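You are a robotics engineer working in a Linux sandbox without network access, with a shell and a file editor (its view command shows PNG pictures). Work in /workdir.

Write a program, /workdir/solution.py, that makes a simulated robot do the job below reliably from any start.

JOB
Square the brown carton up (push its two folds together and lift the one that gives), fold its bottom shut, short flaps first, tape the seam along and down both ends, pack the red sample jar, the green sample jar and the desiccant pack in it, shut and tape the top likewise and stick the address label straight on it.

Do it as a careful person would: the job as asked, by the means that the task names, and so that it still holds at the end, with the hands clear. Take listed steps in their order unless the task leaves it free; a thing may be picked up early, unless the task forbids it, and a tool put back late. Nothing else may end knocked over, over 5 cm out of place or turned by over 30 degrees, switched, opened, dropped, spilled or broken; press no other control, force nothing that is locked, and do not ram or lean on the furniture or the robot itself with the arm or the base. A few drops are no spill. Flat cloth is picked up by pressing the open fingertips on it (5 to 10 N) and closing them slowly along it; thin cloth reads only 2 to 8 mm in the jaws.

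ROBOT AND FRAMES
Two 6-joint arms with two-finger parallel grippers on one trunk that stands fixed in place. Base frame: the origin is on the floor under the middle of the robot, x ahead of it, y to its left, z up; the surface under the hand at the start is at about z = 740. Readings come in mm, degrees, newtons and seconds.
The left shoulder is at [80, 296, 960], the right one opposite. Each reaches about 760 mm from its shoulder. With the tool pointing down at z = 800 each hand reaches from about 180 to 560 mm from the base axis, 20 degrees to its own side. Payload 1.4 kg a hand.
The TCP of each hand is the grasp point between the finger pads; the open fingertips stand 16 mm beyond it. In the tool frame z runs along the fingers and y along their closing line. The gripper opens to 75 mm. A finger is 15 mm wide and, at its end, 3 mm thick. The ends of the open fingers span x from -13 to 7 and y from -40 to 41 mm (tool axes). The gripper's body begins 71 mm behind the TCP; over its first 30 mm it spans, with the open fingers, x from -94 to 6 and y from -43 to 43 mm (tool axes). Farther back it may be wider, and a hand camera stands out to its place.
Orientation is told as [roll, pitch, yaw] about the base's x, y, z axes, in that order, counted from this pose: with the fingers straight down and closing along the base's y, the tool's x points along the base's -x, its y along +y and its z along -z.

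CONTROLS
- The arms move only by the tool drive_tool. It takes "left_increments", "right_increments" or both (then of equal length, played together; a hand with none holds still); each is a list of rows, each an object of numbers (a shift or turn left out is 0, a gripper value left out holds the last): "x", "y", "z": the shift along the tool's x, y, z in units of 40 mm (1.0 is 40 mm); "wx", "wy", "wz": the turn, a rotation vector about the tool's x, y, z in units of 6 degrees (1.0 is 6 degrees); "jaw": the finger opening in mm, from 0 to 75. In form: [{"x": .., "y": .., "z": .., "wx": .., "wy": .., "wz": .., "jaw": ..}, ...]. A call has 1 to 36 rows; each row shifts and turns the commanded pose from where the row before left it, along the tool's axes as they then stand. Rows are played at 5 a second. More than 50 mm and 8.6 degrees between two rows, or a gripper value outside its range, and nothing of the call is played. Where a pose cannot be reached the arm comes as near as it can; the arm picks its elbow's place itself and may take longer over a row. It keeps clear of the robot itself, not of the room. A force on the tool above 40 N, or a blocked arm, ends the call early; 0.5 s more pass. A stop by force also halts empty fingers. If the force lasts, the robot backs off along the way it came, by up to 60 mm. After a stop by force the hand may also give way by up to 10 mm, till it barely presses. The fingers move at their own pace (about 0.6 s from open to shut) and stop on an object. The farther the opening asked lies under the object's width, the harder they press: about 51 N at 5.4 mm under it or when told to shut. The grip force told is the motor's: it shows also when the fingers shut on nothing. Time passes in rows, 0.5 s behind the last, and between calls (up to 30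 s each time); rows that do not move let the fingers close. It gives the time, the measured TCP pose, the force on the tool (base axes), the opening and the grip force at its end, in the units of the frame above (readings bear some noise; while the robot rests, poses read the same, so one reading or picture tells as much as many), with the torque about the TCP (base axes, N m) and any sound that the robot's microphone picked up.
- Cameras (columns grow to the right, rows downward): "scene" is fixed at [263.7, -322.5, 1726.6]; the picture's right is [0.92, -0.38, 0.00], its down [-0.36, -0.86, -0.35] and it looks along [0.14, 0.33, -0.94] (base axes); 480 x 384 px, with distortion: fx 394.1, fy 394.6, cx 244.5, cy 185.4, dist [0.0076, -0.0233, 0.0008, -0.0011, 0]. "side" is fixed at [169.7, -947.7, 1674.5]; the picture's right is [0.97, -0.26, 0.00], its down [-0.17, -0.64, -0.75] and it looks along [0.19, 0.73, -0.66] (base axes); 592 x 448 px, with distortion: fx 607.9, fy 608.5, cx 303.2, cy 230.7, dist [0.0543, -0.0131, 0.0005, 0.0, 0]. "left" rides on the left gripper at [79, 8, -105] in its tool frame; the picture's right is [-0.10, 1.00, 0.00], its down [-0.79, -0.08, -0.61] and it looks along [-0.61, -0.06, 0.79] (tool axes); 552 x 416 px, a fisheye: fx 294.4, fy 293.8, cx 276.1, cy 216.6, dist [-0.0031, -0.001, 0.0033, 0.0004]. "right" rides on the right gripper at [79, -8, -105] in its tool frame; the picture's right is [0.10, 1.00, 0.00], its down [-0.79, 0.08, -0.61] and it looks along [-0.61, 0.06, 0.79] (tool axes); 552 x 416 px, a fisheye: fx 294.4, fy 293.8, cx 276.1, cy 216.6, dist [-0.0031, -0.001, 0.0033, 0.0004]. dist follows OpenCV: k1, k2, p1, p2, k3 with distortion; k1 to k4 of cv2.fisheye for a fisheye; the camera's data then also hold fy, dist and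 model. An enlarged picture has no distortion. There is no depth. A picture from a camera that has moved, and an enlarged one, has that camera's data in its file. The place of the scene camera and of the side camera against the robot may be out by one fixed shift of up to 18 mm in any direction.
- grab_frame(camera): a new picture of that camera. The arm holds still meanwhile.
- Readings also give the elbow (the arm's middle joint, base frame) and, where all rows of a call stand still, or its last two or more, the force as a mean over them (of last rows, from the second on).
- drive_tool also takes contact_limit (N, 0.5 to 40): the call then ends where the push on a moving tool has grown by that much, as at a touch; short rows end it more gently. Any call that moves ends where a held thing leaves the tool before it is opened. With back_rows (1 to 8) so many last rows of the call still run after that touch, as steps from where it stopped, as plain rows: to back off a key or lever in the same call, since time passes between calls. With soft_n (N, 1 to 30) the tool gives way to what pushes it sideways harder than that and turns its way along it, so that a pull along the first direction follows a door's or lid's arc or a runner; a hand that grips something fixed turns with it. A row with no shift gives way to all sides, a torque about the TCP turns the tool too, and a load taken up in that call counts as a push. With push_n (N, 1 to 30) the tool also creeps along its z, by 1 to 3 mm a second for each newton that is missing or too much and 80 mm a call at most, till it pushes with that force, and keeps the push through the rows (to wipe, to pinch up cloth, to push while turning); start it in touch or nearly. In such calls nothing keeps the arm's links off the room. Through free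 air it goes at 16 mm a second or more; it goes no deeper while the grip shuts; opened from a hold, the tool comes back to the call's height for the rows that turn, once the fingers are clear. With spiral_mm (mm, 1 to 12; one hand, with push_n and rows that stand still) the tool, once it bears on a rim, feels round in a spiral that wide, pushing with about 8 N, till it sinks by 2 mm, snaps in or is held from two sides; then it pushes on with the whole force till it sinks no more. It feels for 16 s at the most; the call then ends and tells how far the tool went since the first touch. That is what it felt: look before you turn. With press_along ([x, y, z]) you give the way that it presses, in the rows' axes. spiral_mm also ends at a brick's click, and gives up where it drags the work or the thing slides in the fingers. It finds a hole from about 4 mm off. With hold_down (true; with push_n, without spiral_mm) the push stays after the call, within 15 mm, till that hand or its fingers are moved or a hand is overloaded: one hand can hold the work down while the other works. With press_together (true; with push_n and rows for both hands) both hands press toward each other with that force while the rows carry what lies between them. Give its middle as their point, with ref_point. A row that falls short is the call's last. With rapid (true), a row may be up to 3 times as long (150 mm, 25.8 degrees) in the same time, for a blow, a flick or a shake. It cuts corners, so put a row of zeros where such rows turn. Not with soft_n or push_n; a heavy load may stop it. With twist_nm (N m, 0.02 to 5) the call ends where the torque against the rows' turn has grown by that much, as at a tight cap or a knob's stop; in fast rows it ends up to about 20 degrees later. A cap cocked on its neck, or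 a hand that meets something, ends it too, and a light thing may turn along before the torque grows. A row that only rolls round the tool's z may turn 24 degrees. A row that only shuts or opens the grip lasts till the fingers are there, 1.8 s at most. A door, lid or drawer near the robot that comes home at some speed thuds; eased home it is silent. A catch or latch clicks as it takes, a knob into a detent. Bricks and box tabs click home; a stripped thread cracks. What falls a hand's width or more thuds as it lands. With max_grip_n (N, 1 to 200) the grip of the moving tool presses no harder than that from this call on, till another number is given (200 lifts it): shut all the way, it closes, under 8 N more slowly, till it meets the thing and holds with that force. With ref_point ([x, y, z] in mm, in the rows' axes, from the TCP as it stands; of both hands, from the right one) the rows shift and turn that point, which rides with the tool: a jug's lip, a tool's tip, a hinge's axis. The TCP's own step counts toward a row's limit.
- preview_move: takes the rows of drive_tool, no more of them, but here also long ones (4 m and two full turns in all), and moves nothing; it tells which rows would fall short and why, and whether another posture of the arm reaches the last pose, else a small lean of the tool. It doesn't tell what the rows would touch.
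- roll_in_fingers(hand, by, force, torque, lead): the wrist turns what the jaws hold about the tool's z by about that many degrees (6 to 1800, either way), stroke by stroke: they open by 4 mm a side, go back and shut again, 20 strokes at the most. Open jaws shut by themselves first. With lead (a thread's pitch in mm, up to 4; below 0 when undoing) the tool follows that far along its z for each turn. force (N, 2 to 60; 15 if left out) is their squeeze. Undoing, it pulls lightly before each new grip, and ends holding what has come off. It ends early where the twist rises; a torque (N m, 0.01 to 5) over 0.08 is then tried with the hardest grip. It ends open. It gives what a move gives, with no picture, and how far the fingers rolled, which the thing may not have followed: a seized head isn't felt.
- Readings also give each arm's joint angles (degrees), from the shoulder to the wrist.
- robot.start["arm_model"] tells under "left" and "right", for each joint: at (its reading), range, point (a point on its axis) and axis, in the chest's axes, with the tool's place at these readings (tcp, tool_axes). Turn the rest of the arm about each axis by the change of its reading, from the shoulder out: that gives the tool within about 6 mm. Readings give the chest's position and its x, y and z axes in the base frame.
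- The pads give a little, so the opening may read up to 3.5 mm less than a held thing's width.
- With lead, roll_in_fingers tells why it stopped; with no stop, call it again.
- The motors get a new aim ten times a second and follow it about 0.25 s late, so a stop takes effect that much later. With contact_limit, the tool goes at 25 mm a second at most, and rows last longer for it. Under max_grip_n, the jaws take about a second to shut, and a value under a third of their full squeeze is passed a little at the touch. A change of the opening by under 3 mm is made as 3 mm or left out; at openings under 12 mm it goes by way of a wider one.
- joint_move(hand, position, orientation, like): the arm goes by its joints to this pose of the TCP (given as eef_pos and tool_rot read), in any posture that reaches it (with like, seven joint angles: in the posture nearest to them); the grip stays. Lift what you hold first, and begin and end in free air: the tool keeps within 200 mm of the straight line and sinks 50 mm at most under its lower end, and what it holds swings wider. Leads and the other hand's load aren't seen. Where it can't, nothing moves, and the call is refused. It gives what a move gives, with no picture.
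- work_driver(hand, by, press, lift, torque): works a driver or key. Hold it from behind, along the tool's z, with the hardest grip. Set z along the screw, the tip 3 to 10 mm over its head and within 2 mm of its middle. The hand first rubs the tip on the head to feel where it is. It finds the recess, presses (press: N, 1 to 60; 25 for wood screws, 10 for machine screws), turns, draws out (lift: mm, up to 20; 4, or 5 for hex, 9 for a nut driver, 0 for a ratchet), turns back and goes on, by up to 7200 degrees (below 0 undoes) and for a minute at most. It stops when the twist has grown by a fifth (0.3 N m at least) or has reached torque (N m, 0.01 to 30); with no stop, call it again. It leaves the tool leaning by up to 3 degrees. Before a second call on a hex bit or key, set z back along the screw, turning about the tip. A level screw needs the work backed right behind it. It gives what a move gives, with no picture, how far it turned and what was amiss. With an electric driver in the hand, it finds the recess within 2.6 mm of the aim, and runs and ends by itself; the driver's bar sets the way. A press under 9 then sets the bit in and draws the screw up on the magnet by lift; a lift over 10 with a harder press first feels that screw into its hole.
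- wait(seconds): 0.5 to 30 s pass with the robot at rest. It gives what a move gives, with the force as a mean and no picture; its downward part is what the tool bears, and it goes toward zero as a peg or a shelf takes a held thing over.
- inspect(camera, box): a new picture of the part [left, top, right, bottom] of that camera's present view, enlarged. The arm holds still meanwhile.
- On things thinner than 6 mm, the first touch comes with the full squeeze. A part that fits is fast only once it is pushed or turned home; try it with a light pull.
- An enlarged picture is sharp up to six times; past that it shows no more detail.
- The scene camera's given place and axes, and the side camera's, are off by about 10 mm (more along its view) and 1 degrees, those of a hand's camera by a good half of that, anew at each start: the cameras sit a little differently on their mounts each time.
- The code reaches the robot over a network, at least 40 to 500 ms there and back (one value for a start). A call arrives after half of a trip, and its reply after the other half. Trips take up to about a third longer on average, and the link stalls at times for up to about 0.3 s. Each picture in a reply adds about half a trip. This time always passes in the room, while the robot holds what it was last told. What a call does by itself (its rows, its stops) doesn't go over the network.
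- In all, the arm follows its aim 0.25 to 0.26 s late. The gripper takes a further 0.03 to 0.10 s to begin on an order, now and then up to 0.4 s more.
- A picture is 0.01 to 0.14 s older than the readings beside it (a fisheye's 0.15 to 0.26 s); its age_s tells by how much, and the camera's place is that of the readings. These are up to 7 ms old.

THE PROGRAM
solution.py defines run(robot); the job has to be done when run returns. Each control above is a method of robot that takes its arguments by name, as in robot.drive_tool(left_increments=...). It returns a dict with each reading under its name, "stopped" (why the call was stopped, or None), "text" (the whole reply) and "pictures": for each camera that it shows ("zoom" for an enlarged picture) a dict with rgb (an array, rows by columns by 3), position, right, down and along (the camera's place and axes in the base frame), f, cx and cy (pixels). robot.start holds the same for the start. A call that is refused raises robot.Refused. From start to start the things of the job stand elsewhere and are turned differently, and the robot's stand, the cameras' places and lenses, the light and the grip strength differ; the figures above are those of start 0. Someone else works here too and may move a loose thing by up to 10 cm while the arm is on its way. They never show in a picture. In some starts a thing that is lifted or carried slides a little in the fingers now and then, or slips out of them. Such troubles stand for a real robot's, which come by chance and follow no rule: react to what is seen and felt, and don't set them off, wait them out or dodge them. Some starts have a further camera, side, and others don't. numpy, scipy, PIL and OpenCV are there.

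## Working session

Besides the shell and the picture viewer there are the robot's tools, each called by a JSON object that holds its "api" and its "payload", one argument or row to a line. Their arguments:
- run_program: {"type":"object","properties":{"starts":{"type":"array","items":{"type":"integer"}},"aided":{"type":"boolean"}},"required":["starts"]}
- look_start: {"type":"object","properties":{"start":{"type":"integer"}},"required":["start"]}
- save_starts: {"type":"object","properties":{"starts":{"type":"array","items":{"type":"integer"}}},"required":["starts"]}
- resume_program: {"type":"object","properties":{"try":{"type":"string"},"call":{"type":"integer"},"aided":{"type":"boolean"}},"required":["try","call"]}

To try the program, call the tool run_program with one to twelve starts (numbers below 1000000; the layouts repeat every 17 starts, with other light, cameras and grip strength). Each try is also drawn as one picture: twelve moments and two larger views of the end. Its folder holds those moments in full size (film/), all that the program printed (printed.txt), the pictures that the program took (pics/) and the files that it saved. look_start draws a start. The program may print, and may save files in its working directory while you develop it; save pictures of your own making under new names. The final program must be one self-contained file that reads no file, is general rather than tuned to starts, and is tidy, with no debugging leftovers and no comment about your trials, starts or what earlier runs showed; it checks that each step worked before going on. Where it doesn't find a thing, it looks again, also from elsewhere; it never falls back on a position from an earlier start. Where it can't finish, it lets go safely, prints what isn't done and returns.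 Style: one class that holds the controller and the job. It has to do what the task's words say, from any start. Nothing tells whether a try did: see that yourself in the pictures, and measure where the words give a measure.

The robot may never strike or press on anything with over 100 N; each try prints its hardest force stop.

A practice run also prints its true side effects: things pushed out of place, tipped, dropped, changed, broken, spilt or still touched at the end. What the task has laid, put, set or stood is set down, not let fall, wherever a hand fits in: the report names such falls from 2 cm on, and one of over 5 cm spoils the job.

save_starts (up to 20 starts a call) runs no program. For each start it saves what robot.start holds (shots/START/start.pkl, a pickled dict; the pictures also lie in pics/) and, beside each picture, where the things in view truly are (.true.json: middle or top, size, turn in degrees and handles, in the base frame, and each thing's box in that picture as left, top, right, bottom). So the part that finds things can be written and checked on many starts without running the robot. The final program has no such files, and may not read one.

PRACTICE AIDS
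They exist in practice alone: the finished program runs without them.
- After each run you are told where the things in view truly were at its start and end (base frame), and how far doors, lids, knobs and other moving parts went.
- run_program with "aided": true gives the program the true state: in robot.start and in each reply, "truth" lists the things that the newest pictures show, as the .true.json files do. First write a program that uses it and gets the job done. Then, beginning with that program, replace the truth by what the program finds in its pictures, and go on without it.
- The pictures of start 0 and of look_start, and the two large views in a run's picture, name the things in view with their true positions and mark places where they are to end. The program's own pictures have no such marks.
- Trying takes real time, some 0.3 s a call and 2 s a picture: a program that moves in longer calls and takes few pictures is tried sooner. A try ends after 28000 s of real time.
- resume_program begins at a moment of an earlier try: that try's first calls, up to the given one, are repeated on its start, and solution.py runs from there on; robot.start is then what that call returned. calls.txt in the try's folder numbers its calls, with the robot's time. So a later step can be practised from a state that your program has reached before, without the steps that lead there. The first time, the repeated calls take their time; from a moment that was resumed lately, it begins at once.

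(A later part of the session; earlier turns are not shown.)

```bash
            raise RuntimeError('not found: ' + ', '.join(missing))
        del self.things['anything']
        self.things['carton'] = self.lying(*self.flat)

E
cat > src/z_tail.py <<'E'

def run(robot):
    with warnings.catch_warnings():
        warnings.simplefilter('ignore')
        Packer(robot).work()
E
cat > dev/build.sh <<'E'
#!/bin/bash
cd /workdir; cat src/[a-z]_*.py > dev/packer.py
E
cat > dev/hz.py <<'E'
"practice harness around packer.Packer: logs, saved states, truth"
import pickle, builtins, copy, sys, traceback, time, os, warnings
import numpy as np
from packer import *
warnings.simplefilter('ignore'); np.set_printoptions(precision=1,suppress=True,linewidth=220)
def log(*a):
    with open('log.txt','a') as f: builtins.print(*a,file=f)
class Link:
    def __init__(s,robot): s.r=robot; s.start=robot.start; s.Refused=robot.Refused; s.n=0; s.truth={}; s.seen=[]; s.absorb(robot.start); s.t=0
    def absorb(s,r):
        if r.get('truth'): s.seen=[t['name'] for t in r['truth']]; s.truth.update({t['name'].replace('brown carton ','').replace('brown ',''):t|{'n':s.n} for t in r['truth']})
    def __getattr__(s,k):
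        def f(**a):
            r=getattr(s.r,k)(**a); s.n+=1; s.absorb(r); s.t=r.get('time_s',s.t); x=r.get('text','')
            if 'out of reach' in x: log(f'#{s.n} SHORT',x[x.find('out of reach')-11:][:170].split('\n')[0])
            if r.get('stopped'): log(f'#{s.n} STOP',r['stopped'][:150])
            for w in('sound','heard','microphone'):
                if w in x.lower(): log(f'#{s.n} SOUND',[l for l in x.split('\n') if w in l.lower()][0][:120]); break
            return r
        return f
class Dev(Packer):
    def __init__(g,robot): super().__init__(Link(robot)); g.shots=[]
    def mark(g,name):
        d={k:v for k,v in g.__dict__.items() if k not in('robot','shots','clouds')}; d['reading']={k:v for k,v in g.reading.items() if k!='pictures'}
        pickle.dump((d,g.robot.n,g.robot.truth),open(f'at_{name}.pkl','wb')); log(f'== {name} call {g.robot.n} t={g.robot.t}')
    def resume(g,run,name):
        d,g.robot.n,g.robot.truth=pickle.load(open(f'/workdir/runs/{run}/at_{name}.pkl','rb')); g.__dict__.update(d)
        if hasattr(g.robot.r,'adopt'): g.robot.r.adopt(g)
    def shoot(g,*a,**k):
        p=super().shoot(*a,**k); g.shots.append((g.robot.n,{k:v for k,v in p.items() if k not in('light','warm','green')},copy.deepcopy(g.robot.truth))); return p
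    def T(g,n): return g.robot.truth.get(n)
    def angs(g,tag='',fresh=True):
        if fresh and g.robot.truth: g.robot.grab_frame(camera='scene')
        o=[''.join(w[0] for w in n.split())+'='+str(round(t['now'])) for n,t in sorted(g.robot.truth.items()) if 'now' in t and t['n']==g.robot.n and n not in('back wall',) and (abs(t['now'])>1.5)]
        c=g.T('carton'); log(f'#{g.robot.n}',tag,*o,(c['centre'],c['yaw'],c['tilt']) if c and c['n']==g.robot.n else '')
    def st(g,h,tag=''):
        p,R=g.pose(h); t=g.target[h]; log(f"#{g.robot.n} {tag} {h[0]} tip={g.point(h)} e={p-t[0]} er={rotvec(R@t[1].T)} F={vec(*g.reading[h+'_ft_force'])} w={g.width(h)}")
    def steps(g,*names):
        try:
            for n in names:
                if callable(n): n(g); g.mark(n.__name__)
                else: getattr(g,n)(); g.mark(n)
        except Exception as e: log(''.join(traceback.format_exc().splitlines(True)[-7:])); g.mark('failed')
        pickle.dump(g.shots,open('shots.pkl','wb'))
E
bash dev/build.sh; cat > /tmp/t1.py <<'E'
import sys,os; sys.path.insert(0,'/workdir/dev'); os.chdir('/tmp')
from hz import *
import kin
q=vec(20,30,100,-20,70,40)
for h in HANDS:
    a=forward(h,q); b=kin.fk(h,q); print(a[0]-b[0],abs(a[1]-b[1]).max(),inverse(h,*a[:2])[0]-q, abs(np.r_[np.cross(a[3],a[0]-a[2]).T/1000,a[3].T]-kin.jac(h,q)).max())
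class R: Refused=Exception
NM={'red':'red sample jar','green':'green sample jar','pack':'desiccant pack','label':'address label','gun':'blue tape gun'}
for s in(0,3,8):
    t0,o=pickle.load(open(f'/workdir/runs/043_start{s}/cal.pkl','rb')); R.start=pickle.load(open(f'/workdir/shots/{s}/start.pkl','rb'))
    tr={t['name']:t for d in o for t in d['truth']}; t=tr['brown carton']; true=vec(*(vec(*t['centre'])+rz(t['yaw'])@vec(80,0,0))[:2],t['yaw']+90)
    P=[Packer.develop(d['pic'],d['h'].replace('zoom','scene'),d['q'][d['h']] if d['h'] in HANDS else None) for d in o]; ref=None
    for sel in(list(range(2,34)),list(range(2,9))+list(range(18,25)),list(range(11,18))+list(range(27,34))):
        g=Packer(R); t1=time.time(); pl=g.search_flat(g.view(P[0])); t2=time.time(); x,sh=g.adjust([P[i] for i in sel]+[P[1]],pl)
        Q=[(d['h'],d['q'][d['h']]) for d in o if d['h'] in HANDS]; tips=[forward(h,q+g.offset[h]) for h,q in Q]; ref=ref or tips
        print(s,pl-true,x-true,g.offset[LEFT],g.offset[RIGHT],np.sort(sh)[:2].round(2).tolist(),'tip diff',np.mean([norm(a[0]-b[0]) for a,b in zip(ref,tips)]).round(1),np.mean([norm(rotvec(a[1].T@b[1])) for a,b in zip(ref,tips)]).round(2),round(t2-t1,1),round(time.time()-t2,1))
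    print(g.mount)
    cam=g.view(P[0])
    for n in('label','red','green','pack'):
        t1=time.time(); p=g.find(n,cam); t=tr[NM[n]]; print('  ',n,None if p is None else (p[:2]-t['centre'][:2],round(wrap(p[2]-t['yaw']-90*(n=='label'),180))),round(time.time()-t1,1))
        if p is not None: g.note(n,p)
    t=tr[NM['gun']]; print('  gun',[(p[:2]-t['handles'][0][:2],round(p[2]-t['yaw'],1)) for p in[g.find('gun',g.view(P[i])) for i in range(18,26)] if p is not None])
E
python3 /tmp/t1.py
```

```text
[ 0.  0. -0.] 1.1102230246251565e-16 [ 0. -0.  0. -0.  0. -0.] 4.543114268446349e-06
[ 0. -0. -0.] 1.1102230246251565e-16 [ 0. -0.  0. -0.  0. -0.] 4.543114268446349e-06
0 [-11.6  21.3  -0.3] [-12.3 -11.4  -2. ] [ 2.5 -0.1  0.3 -0.3  2.8  3.3] [-1.   0.1  0.9  2.6  2.1 -2.6] [0.42, 0.6] tip diff 0.0 0.0 0.2 3.1
0 [-11.6  21.3  -0.3] [-5.4 -8.  -1.3] [ 1.8  0.2 -0.1 -0.2  3.   3.2] [-0.5  0.4 -0.9  3.6  2.3 -2.8] [0.39, 0.61] tip diff 7.1 0.76 0.2 1.4
0 [-11.6  21.3  -0.3] [-11.7  -9.6  -1.9] [2.4 0.  0.  0.1 2.9 3.3] [-0.8 -0.3  1.6  1.9  2.2 -2.5] [0.44, 0.57] tip diff 1.5 0.37 0.2 1.4
{'left': array([-4.1,  2.4,  0.6, -0.1,  0.6,  0.5]), 'right': array([-3.7,  2.3,  1.7, -0.4,  0.5,  0.5]), 'scene': array([ 9.8, 23.6, -4. , -0.1,  0.3,  1.7])}
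   label (array([ -1.5, -15. ]), -3) 0.5
   red (array([ 0.5, -5. ]), 59) 0.0
   green (array([-0.5, -8. ]), 6) 0.0
   pack (array([ 2.5, -9. ]), -6) 0.5
  gun [(array([-29.,  28.]), np.float64(-10.0)), (array([-24.5,  22. ]), np.float64(-8.4)), (array([-14.,  13.]), np.float64(-4.4))]
3 [1.2 5.5 1.4] [ -6.1 -11.1  -1.6] [ 1.  -0.   0.4 -1.5 -1.7  1.7] [-1.9 -0.4  0.9  1.2  0.8  4.2] [0.44, 0.6] tip diff 0.0 0.0 0.2 3.0
3 [1.2 5.5 1.4] [-1.4 -8.5 -1. ] [ 0.4  0.2  0.1 -1.4 -1.7  1.5] [-1.7  0.2 -0.8  2.3  0.9  4. ] [0.48, 0.63] tip diff 5.4 0.4 0.2 1.4
3 [1.2 5.5 1.4] [-6.2 -9.3 -1.3] [ 0.9 -0.   0.3 -1.4 -1.6  2. ] [-1.8 -0.8  1.2  1.1  0.8  4.1] [0.44, 0.61] tip diff 1.0 0.34 0.2 1.5
{'left': array([-4. , -3.6, -3.6,  0.3,  0.2,  0.3]), 'right': array([-5.8,  2.9, -4.3, -0.8, -0. ,  0.4]), 'scene': array([  1. , -13.1,  18.3,   0.3,   0. ,   2.6])}
   label (array([  2.5, -14. ]), -2) 0.5
   red (array([ 3. , -6.5]), 36) 0.0
   green (array([  9. , -14.5]), 78) 0.0
   pack (array([  1.5, -10.5]), -1) 0.5
  gun [(array([-15.5,   8.5]), np.float64(-4.0)), (array([-12.5,  11.5]), np.float64(-7.2)), (array([-15.5,  -0.5]), np.float64(-4.0))]
8 [-17.1   8.3   0.3] [6.6 7.2 1. ] [-0.4 -0.1  0.7 -0.2  2.2 -2.6] [ 1.6  0.6 -0.7 -1.4  1.7  2.8] [0.46, 0.47] tip diff 0.0 0.0 0.2 3.1
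8 [-17.1   8.3   0.3] [8.4 6.9 0.6] [-0.3 -0.1  0.8 -0.4  2.4 -3.1] [ 1.5  0.8 -1.3 -1.   1.6  3. ] [0.61, 0.71] tip diff 1.4 0.41 0.2 1.5
8 [-17.1   8.3   0.3] [6.6 5.1 0.7] [-0.2  0.7 -0.7  0.6  2.1 -2.7] [ 1.3  0.2  0.  -1.9  1.7  2.8] [0.51, 0.58] tip diff 2.8 0.35 0.2 1.4
{'left': array([ 0.4, -5. ,  8.5, -0.4,  0.4,  0.4]), 'right': array([ 0.7,  0.4,  9.5, -0.1,  0.5,  0.4]), 'scene': array([-7.6,  2.2, -1.1,  0.9, -0.6, -0.3])}
   label (array([1., 7.]), 2) 0.5
   red (array([3., 5.]), 89) 0.0
   green (array([3.5, 3.5]), -54) 0.0
   pack (array([3.5, 3. ]), 1) 0.5
  gun [(array([ 0.5, 23. ]), np.float64(-5.6)), (array([ 8., 23.]), np.float64(-10.4))]
```

```bash
cd /workdir && ls && ls src dev && wc -l src/* dev/*.py
```

```text
dev
pics
runs
shots
solution.py
src
start0
dev:
__pycache__
build.sh
col.py
dry.py
go.sh
hz.py
job.py
kin.py
layouts.pkl
mont.py
ov.py
packer.py
plan.py
rig.py
see.py
show.sh
vis.py

src:
a_head.py
b_arm.py
c_see.py
z_tail.py
   180 src/a_head.py
   218 src/b_arm.py
   294 src/c_see.py
     5 src/z_tail.py
    35 dev/col.py
    29 dev/dry.py
    44 dev/hz.py
   147 dev/job.py
    65 dev/kin.py
    14 dev/mont.py
    26 dev/ov.py
   697 dev/packer.py
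    69 dev/plan.py
   145 dev/rig.py
    80 dev/see.py
    31 dev/vis.py
  2079 total
```

```bash
cd /workdir && cat src/a_head.py src/b_arm.py
```

```text
"""Erect, pack, tape and label a carton with two soft-jointed arms.

Lengths are in mm, angles in degrees, forces in N, all in the base frame.  A waypoint is
(position, axes, wrench): where the tool is to stand and what it is to exert there.  The joints
are springs, so a wrench is made by commanding them past the waypoint.  A set of boxes is
(centres, axes, half sizes).
"""
import warnings

import cv2
import numpy as np
from scipy.ndimage import map_coordinates
from scipy.spatial import cKDTree
from scipy.spatial.transform import Rotation

LEFT, RIGHT = HANDS = ('left', 'right')
OTHER = {LEFT: RIGHT, RIGHT: LEFT}
SIDE = {LEFT: 1, RIGHT: -1}
JOINT_LOW = np.array([-148., -88, 2, -88, 2, -118])
JOINT_HIGH = np.array([173., 118, 175, 88, 178, 118])
STIFFNESS = np.array([80., 80, 80, 10, 10, 10])
DOWN = np.diag([-1., 1, -1])
EX, EY, EZ = np.eye(3)
TIP = np.array([-3., 0, 16])
TABLE = 740.
CARD = 3.4


def vec(*values):
    return np.array(values, float)


def cs(angle):
    return np.cos(np.radians(angle)), np.sin(np.radians(angle))


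def rx(angle):
    c, s = cs(angle)
    return np.array([[1, 0, 0], [0, c, -s], [0, s, c]])


def ry(angle):
    c, s = cs(angle)
    return np.array([[c, 0, s], [0, 1, 0], [-s, 0, c]])


def rz(angle):
    c, s = cs(angle)
    return np.array([[c, -s, 0], [s, c, 0], [0, 0, 1]])


def turned(rotvec):
    return Rotation.from_rotvec(np.radians(rotvec)).as_matrix()


def rotvec(axes):
    return np.degrees(Rotation.from_matrix(axes).as_rotvec())


def norm(v):
    return np.linalg.norm(v, axis=-1)


def wrap(angle, period=360):
    return (angle + period / 2) % period - period / 2


def aim(heading, pitch, roll=0):
    """Tool axes that point along a heading, pitched up from straight down."""
    return rz(heading) @ ry(-pitch) @ DOWN @ rz(roll)


def way(point, axes, force=(0, 0, 0), at=TIP, torque=(0, 0, 0)):
    """Waypoint that puts the tool's point `at` on `point` and exerts `force` there."""
    arm = axes @ at
    return point - arm, axes, np.r_[force, np.cross(arm / 1000, force) + torque]


def shifted(waypoint, shift):
    return (waypoint[0] + shift, *waypoint[1:])


def box(centre, heading, half):
    return vec(centre), rz(heading)[None], vec(half)


def forward(hand, q):
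    """Tool position and axes, and the joints' places and axes."""
    g = -SIDE[hand]
    base = rz(g * q[0])
    shoulder = vec(60, -300 * g, 960) + base[:, 0] * 20
    elbow = shoulder + base @ ry(q[1]) @ (0, 0, 264)
    wrist = elbow + base @ ry(q[1] + q[2]) @ (-60, 0, 245)
    bent = base @ ry(q[1] + q[2] + q[3])
    neck = wrist + bent[:, 2] * 74
    axes = bent @ rx(g * (q[4] - 90)) @ rz(g * q[5])
    places = np.array([vec(60, -300 * g, 960), shoulder, elbow, wrist, neck, neck])
    pins = np.array([g * EZ, base[:, 1], base[:, 1], base[:, 1], g * bent[:, 0], g * axes[:, 2]])
    return neck + axes @ (44, 0, 166.3), axes, places, pins


def inverse(hand, position, axes):
    """Joint angles for a tool pose, and how many mm of reach are left."""
    g = -SIDE[hand]
    neck = position - axes @ (44, 0, 166.3) - (60, -300 * g, 960)
    heading = np.degrees(np.arctan2(neck[1], neck[0]))
    local = rz(-heading) @ axes
    pitch = (np.degrees(np.arctan2(local[0, 2], local[2, 2])) + 60) % 360 - 60
    sway = -np.degrees(np.arcsin(np.clip(local[1, 2], -1, 1)))
    rest = (ry(pitch) @ rx(sway)).T @ local
    out, up = np.hypot(*neck[:2]) - 20 - 74 * cs(pitch)[1], neck[2] - 74 * cs(pitch)[0]
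    span, fore = np.hypot(out, up), np.hypot(245, 60)
    bend = np.arccos(np.clip((span ** 2 - 264 ** 2 - fore ** 2) / (2 * 264 * fore), -1, 1))
    lift = np.degrees(np.arctan2(out, up) - np.arctan2(fore * np.sin(bend), 264 + fore * np.cos(bend)))
    elbow = np.degrees(bend + np.arctan2(60, 245))
    roll = np.degrees(np.arctan2(rest[1, 0], rest[0, 0]))
    return vec(g * heading, lift, elbow, pitch - lift - elbow, 90 + g * sway, g * roll), 264 + fore - span


def panels(centre, axes, shear, flaps):
    """The carton's twelve boards.  Its x runs along the seam and its z along the tube;
    flaps[end][wall] counts the walls at -y, +x, +y, -x, and end 1 is at +z."""
    slant = vec(-cs(shear)[0], cs(shear)[1], 0) * 80
    corners = [-115 * EX - slant, 115 * EX - slant, 115 * EX + slant, -115 * EX + slant]
    boards = []
    for k in range(4):
        a, b = corners[k], corners[(k + 1) % 4]
        length, middle, rise = norm(b - a), (a + b) / 2, (50.5, 47)[k % 2]
        along = (b - a) / length
        out = vec(along[1], -along[0], 0)
        boards.append((middle + out * CARD / 2, np.c_[along, out, EZ], (length / 2, CARD / 2, rise)))
        for end, z in enumerate((-EZ, EZ)):
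            c, s = cs(flaps[end][k])
            free, face = z * c - out * s, out * c + z * s
            boards.append((middle + z * rise + free * 40 + face * CARD / 2, np.c_[along, face, free],
                           (length / 2 - 3, CARD / 2, 40)))
    centres, frames, halves = map(np.array, zip(*boards))
    return centre + centres @ axes.T, axes @ frames, halves


def distance(points, boxes):
    """Signed distance from each point to the nearest box."""
    over = abs((points[None] - boxes[0][:, None]) @ boxes[1]) - boxes[2][:, None]
    return (norm(np.maximum(over, 0)) + np.minimum(over.max(2), 0)).min(0)


def cast(boxes, eye, rays):
    """How many ray lengths from the eye each ray meets its first box, and which."""
    origin = np.einsum('bi,bij->bj', eye - boxes[0], boxes[1])[:, None]
    local = rays @ boxes[1] + 1e-12
    a, b = (-boxes[2][:, None] - origin) / local, (boxes[2][:, None] - origin) / local
    enter, leave = np.minimum(a, b).max(2), np.maximum(a, b).min(2)
    hits = np.where((enter <= leave) & (enter > 0), enter, np.inf)
    return hits.min(0), hits.argmin(0)


def project(camera, points):
    local = (points - camera['position']) @ camera['axes']
    k = camera.get('dist', np.zeros(5))
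    if camera.get('model') == 'fisheye':
        radius = np.maximum(norm(local[..., :2]), 1e-9)
        t = np.arctan2(radius, local[..., 2])
        flat = local[..., :2] * (t * np.polyval([*k[::-1], 1], t * t) / radius)[..., None]
    else:
        flat = np.clip(local[..., :2] / np.maximum(local[..., 2:], 1), -1.5, 1.5)
        x, y = flat[..., 0], flat[..., 1]
        r2 = x * x + y * y
        skew = np.stack([2 * k[2] * x * y + k[3] * (r2 + 2 * x * x), k[2] * (r2 + 2 * y * y) + 2 * k[3] * x * y], -1)
        flat = flat * np.polyval([k[4], k[1], k[0], 1], r2)[..., None] + skew
    return flat * (camera['f'], camera.get('fy', camera['f'])) + (camera['cx'], camera['cy'])


def sample(image, pixels):
    return map_coordinates(image, [pixels[..., 1], pixels[..., 0]], order=1, cval=np.nan)


def ramp(value, low, high):
    return np.clip((value - low) / (high - low), 0, 1)


class Packer:
    """The arm controller, the vision and the job."""

    def __init__(self, robot):
        self.robot = robot
        self.reading = robot.start
        self.given = {name: {k: v for k, v in picture.items() if k != 'rgb'} | {'size': picture['rgb'].shape[1::-1]}
                      for name, picture in robot.start['pictures'].items()}
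        self.offset = {hand: np.zeros(6) for hand in HANDS}
        self.mount = {name: np.zeros(6) for name in (*HANDS, 'scene')}
        self.jaw = {hand: robot.start[hand + '_grip_width'] for hand in HANDS}
        self.load = {hand: np.zeros((0, 3)) for hand in HANDS}
        self.things = {'anything': box((500, 0, TABLE), 0, (400, 700, 80))}
        self.place = {}
        self.clouds = {}
        self.random = np.random.default_rng(0)
        self.command, self.target = {}, {}
        self.resync()

    # ---- readings and motion

    def joints(self, hand):
        return np.delete(vec(*self.reading[hand + '_joint angles']), 2)

    def pose(self, hand):
        return forward(hand, self.joints(hand) + self.offset[hand])[:2]

    def point(self, hand, at=TIP):
        position, axes = self.pose(hand)
        return position + axes @ at

    def width(self, hand):
        return self.reading[hand + '_grip_width']

    def resync(self):
        """After a stop the commanded pose of both hands is the measured one."""
        for hand in HANDS:
            self.command[hand] = self.joints(hand)
            self.target[hand] = (*self.pose(hand), np.zeros(6))

    def solve(self, hand, waypoint):
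        """Joint command for a waypoint, and its margin to the arm's limits."""
        position, axes, wrench = waypoint
        q, spare = inverse(hand, position, axes)
        command = q - self.offset[hand]
        margin = min((command - JOINT_LOW).min(), (JOINT_HIGH - command).min(), spare)
        if wrench.any():
            _, _, places, pins = forward(hand, q)
            torque = np.cross(pins, position - places) @ wrench[:3] / 1000 + pins @ wrench[3:]
            command = command + np.degrees(torque / STIFFNESS)
        return command, min(margin, (command - JOINT_LOW).min(), (JOINT_HIGH - command).min(), command[2] - 20)

    def drive(self, **arguments):
        self.reading = self.robot.drive_tool(**arguments)
        if self.reading['stopped']:
            self.resync()
            raise RuntimeError(self.reading['stopped'])

    def play(self, paths, jaw=None):
        """Play equally long lists of joint commands."""
        jaw = jaw if isinstance(jaw, dict) else dict.fromkeys(paths, jaw)
        for first in range(0, len(next(iter(paths.values()))), 36):
            arguments = {}
            for hand, path in paths.items():
                poses = [forward(hand, q)[:2] for q in (self.command[hand], *path[first:first + 36])]
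                rows = [dict(zip(('x', 'y', 'z', 'wx', 'wy', 'wz'),
                                 np.r_[(b[0] - a[0]) @ a[1] / 40, rotvec(a[1].T @ b[1]) / 6].tolist()))
                        for a, b in zip(poses, poses[1:])]
                if jaw.get(hand) is not None:
                    self.jaw[hand] = rows[0]['jaw'] = float(jaw[hand])
                arguments[hand + '_increments'] = rows
                self.command[hand] = path[first:first + 36][-1]
            self.drive(**arguments)

    @staticmethod
    def rows_between(hand, q0, q1, step, turn):
        a, b = forward(hand, q0), forward(hand, q1)
        return max(norm(b[0] - a[0]) / step, norm(rotvec(a[1].T @ b[1])) / turn)

    def move(self, paths, step=15, turn=6, hold=0, jaw=None):
        """Take the hands together through their waypoints along straight lines."""
        paths = {hand: path if isinstance(path, list) else [path] for hand, path in paths.items()}
        commands = {hand: [] for hand in paths}
        for leg in zip(*paths.values()):
            ends = {hand: (self.target[hand], end) for hand, end in zip(paths, leg)}
            count = 1 + int(max(max(norm(b[0] - a[0]) / step, norm(rotvec(a[1].T @ b[1])) / turn,
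                                    self.rows_between(hand, self.solve(hand, a)[0], self.solve(hand, b)[0], 2 * step, 6))
                                for hand, (a, b) in ends.items()))
            for hand, (a, b) in ends.items():
                swing = rotvec(a[1].T @ b[1])
                for f in np.arange(1, count + 1) / count:
                    q, margin = self.solve(hand, (a[0] + (b[0] - a[0]) * f, a[1] @ turned(swing * f),
                                                  a[2] + (b[2] - a[2]) * f))
                    if margin < 0:
                        self.resync_targets()
                        raise RuntimeError(f'the {hand} hand cannot reach {b[0].round()}')
                    commands[hand].append(q)
                self.target[hand] = b
        self.play({hand: path + path[-1:] * hold for hand, path in commands.items()}, jaw)

    def resync_targets(self):
        for hand in HANDS:
            self.target[hand] = (*forward(hand, self.command[hand] + self.offset[hand])[:2], np.zeros(6))

    def nudge(self, hand, shift, **options):
        """Move by a shift, and stop pushing."""
        self.move({hand: (self.target[hand][0] + shift, self.target[hand][1], np.zeros(6))}, **options)

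    def grip(self, hand, opening, **options):
        self.jaw[hand] = opening
        self.drive(**{hand + '_increments': [{'jaw': float(opening)}] * 2}, **options)

    # ---- clearance and routes

    def cloud(self, opening):
        """Points on the hand's surface, in the tool frame."""
        opening = 5 * round(opening / 5)
        if opening not in self.clouds:
            points = []
            for z in (16, 6, -6, -18, -32, -45, -58):
                heel = np.interp(-z, [-16, 8, 27, 38, 45], [-8, -33, -57, -79, -100])
                half = opening / 2 + np.interp(-z, [-16, 4, 25, 60], [3, 7, 25, 25])
                points += [(x, y, z) for x in np.linspace(heel, 2, 2 + int(-heel / 22))
                           for y in {half, -half, opening / 2, -opening / 2}]
            points += [(x, y, z) for x in np.linspace(-94, 6, 6) for y in np.linspace(-48, 48, 5) for z in (-71, -101)]
            points += [(33 * cs(a)[0] - 44, 33 * cs(a)[1], z) for z in (-120, -145, -170) for a in range(0, 360, 45)]
            points += [(x, y, z) for x in (65, 95) for y in (-22, 22) for z in (-95, -125)]
            points += [(79 - 100 * f, 0, -115 - 20 * f) for f in np.linspace(0, 1, 6)]
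            self.clouds[opening] = np.array(points)
        return self.clouds[opening]

    def body(self, hand, q, opening=None, skip=0):
        """Centres and radii that cover hand, load and arm, less the last `skip` mm of the fingers."""
        position, axes, places, _ = forward(hand, q)
        cloud = self.cloud(self.jaw[hand] if opening is None else opening)
        cloud = position + np.r_[cloud[cloud[:, 2] <= 16 - skip], self.load[hand]] @ axes.T
        arm = np.concatenate([np.linspace(places[k], places[k + 1], n, endpoint=False)
                              for k, n in ((1, 5), (2, 6), (3, 2))] + [places[4:5]])
        return np.r_[cloud, arm], np.r_[np.zeros(len(cloud)), np.full(len(arm), 42.)]

    @staticmethod
    def apart(a, b):
        """Clearance between two bodies."""
        thick = b[1] > 0
        return min((cKDTree(b[0][~thick]).query(a[0])[0] - a[1]).min(),
                   (cKDTree(b[0][thick]).query(a[0])[0] - a[1]).min() - 42) - 8

    def gaps(self, body, things):
        """Clearance of a body to the table, to the robot's own stand and to each thing."""
        points, radii = body
        stand = np.minimum(np.hypot(points[:, 0] + 55, points[:, 1]) - 35,
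                           distance(points, box((35, 0, 660), 0, (125, 450, 200))))
        return vec((points[:, 2] - radii).min() - TABLE, (stand - radii).min(),
                   *[(distance(points, thing) - radii).min() for thing in things])

    def route(self, hand, goal, margin=25):
        """Joint waypoints of a free path; near its ends it may be as tight as they are."""
        other = self.body(OTHER[hand], self.joints(OTHER[hand]) + self.offset[OTHER[hand]])
        start, weight = self.command[hand], vec(8, 8, 6, 4, 3, 2)

        def gaps(q):
            body = self.body(hand, q + self.offset[hand])
            return np.r_[self.gaps(body, self.things.values()), self.apart(body, other)]

        def free(q):
            lengths = norm((q - [start, goal]) * weight)
            if lengths.min() > 25 and ((q < JOINT_LOW + 2).any() or (q > JOINT_HIGH - 2).any() or q[2] < 20):
                return False
            return (gaps(q) >= np.minimum(margin, (ends - 3 + .1 * lengths[:, None]).min(0))).all()

        def clear(path):
            for a, b in zip(path, path[1:]):
                count = int(norm((b - a) * weight) / 20) + 1
                if not all(free(a + (b - a) * (i + 1) / count) for i in self.random.permutation(count)):
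                    return False
            return True

        ends = np.array([gaps(start), gaps(goal)])
        if clear([start, goal]):
            return [start, goal]
        best, shortest = None, np.inf
        for k in range(2500):
            spread = self.random.uniform(30, 150 + k / 3) / weight / 2
            shares = ([self.random.random()], [.1, .9], [0, .5, 1])[k % 3 if k > 300 else k % 2]
            path = [start, *[start + (goal - start) * f + self.random.normal(size=6) * spread for f in shares], goal]
            length = norm(np.diff(path, axis=0) * weight).sum()
            if length < shortest and all(map(free, path[1:-1])) and clear(path):
                best, shortest = path, length
            if best and k > 120:
                return best
        raise RuntimeError(f'no free way for the {hand} hand')

    def transit(self, hand, waypoint, jaw=None, step=40):
        """Go through free air to a waypoint."""
        goal, margin = self.solve(hand, waypoint)
        if margin < 0:
            raise RuntimeError(f'the {hand} hand cannot reach {waypoint[0].round()}')
        if jaw is not None:
            self.jaw[hand] = max(jaw, self.jaw[hand])
        path, commands = self.route(hand, goal), []
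        for a, b in zip(path, path[1:]):
            probe = np.linspace(a, b, 13)
            count = 1 + int(12 * max(self.rows_between(hand, u, v, step, 8) for u, v in zip(probe, probe[1:])))
            commands += [*np.linspace(a, b, count + 1)[1:], b]
        self.target[hand] = waypoint
        self.play({hand: commands}, jaw)

    def park(self, hand):
        """Take a hand out of the scene camera's view of the table."""
        self.transit(hand, way(vec(215, 450 * SIDE[hand], 1000), aim(45 * SIDE[hand], 25)))

    def anchor(self, hand):
        """Make the robot's own commanded pose equal to ours."""
        position, axes = forward(hand, self.command[hand])[:2]
        angles = Rotation.from_matrix(axes @ DOWN).as_euler('xyz', degrees=True)
        self.reading = self.robot.joint_move(hand=hand, position=position.tolist(), orientation=angles.tolist(),
                                             like=np.insert(self.command[hand], 2, 0).tolist())
```

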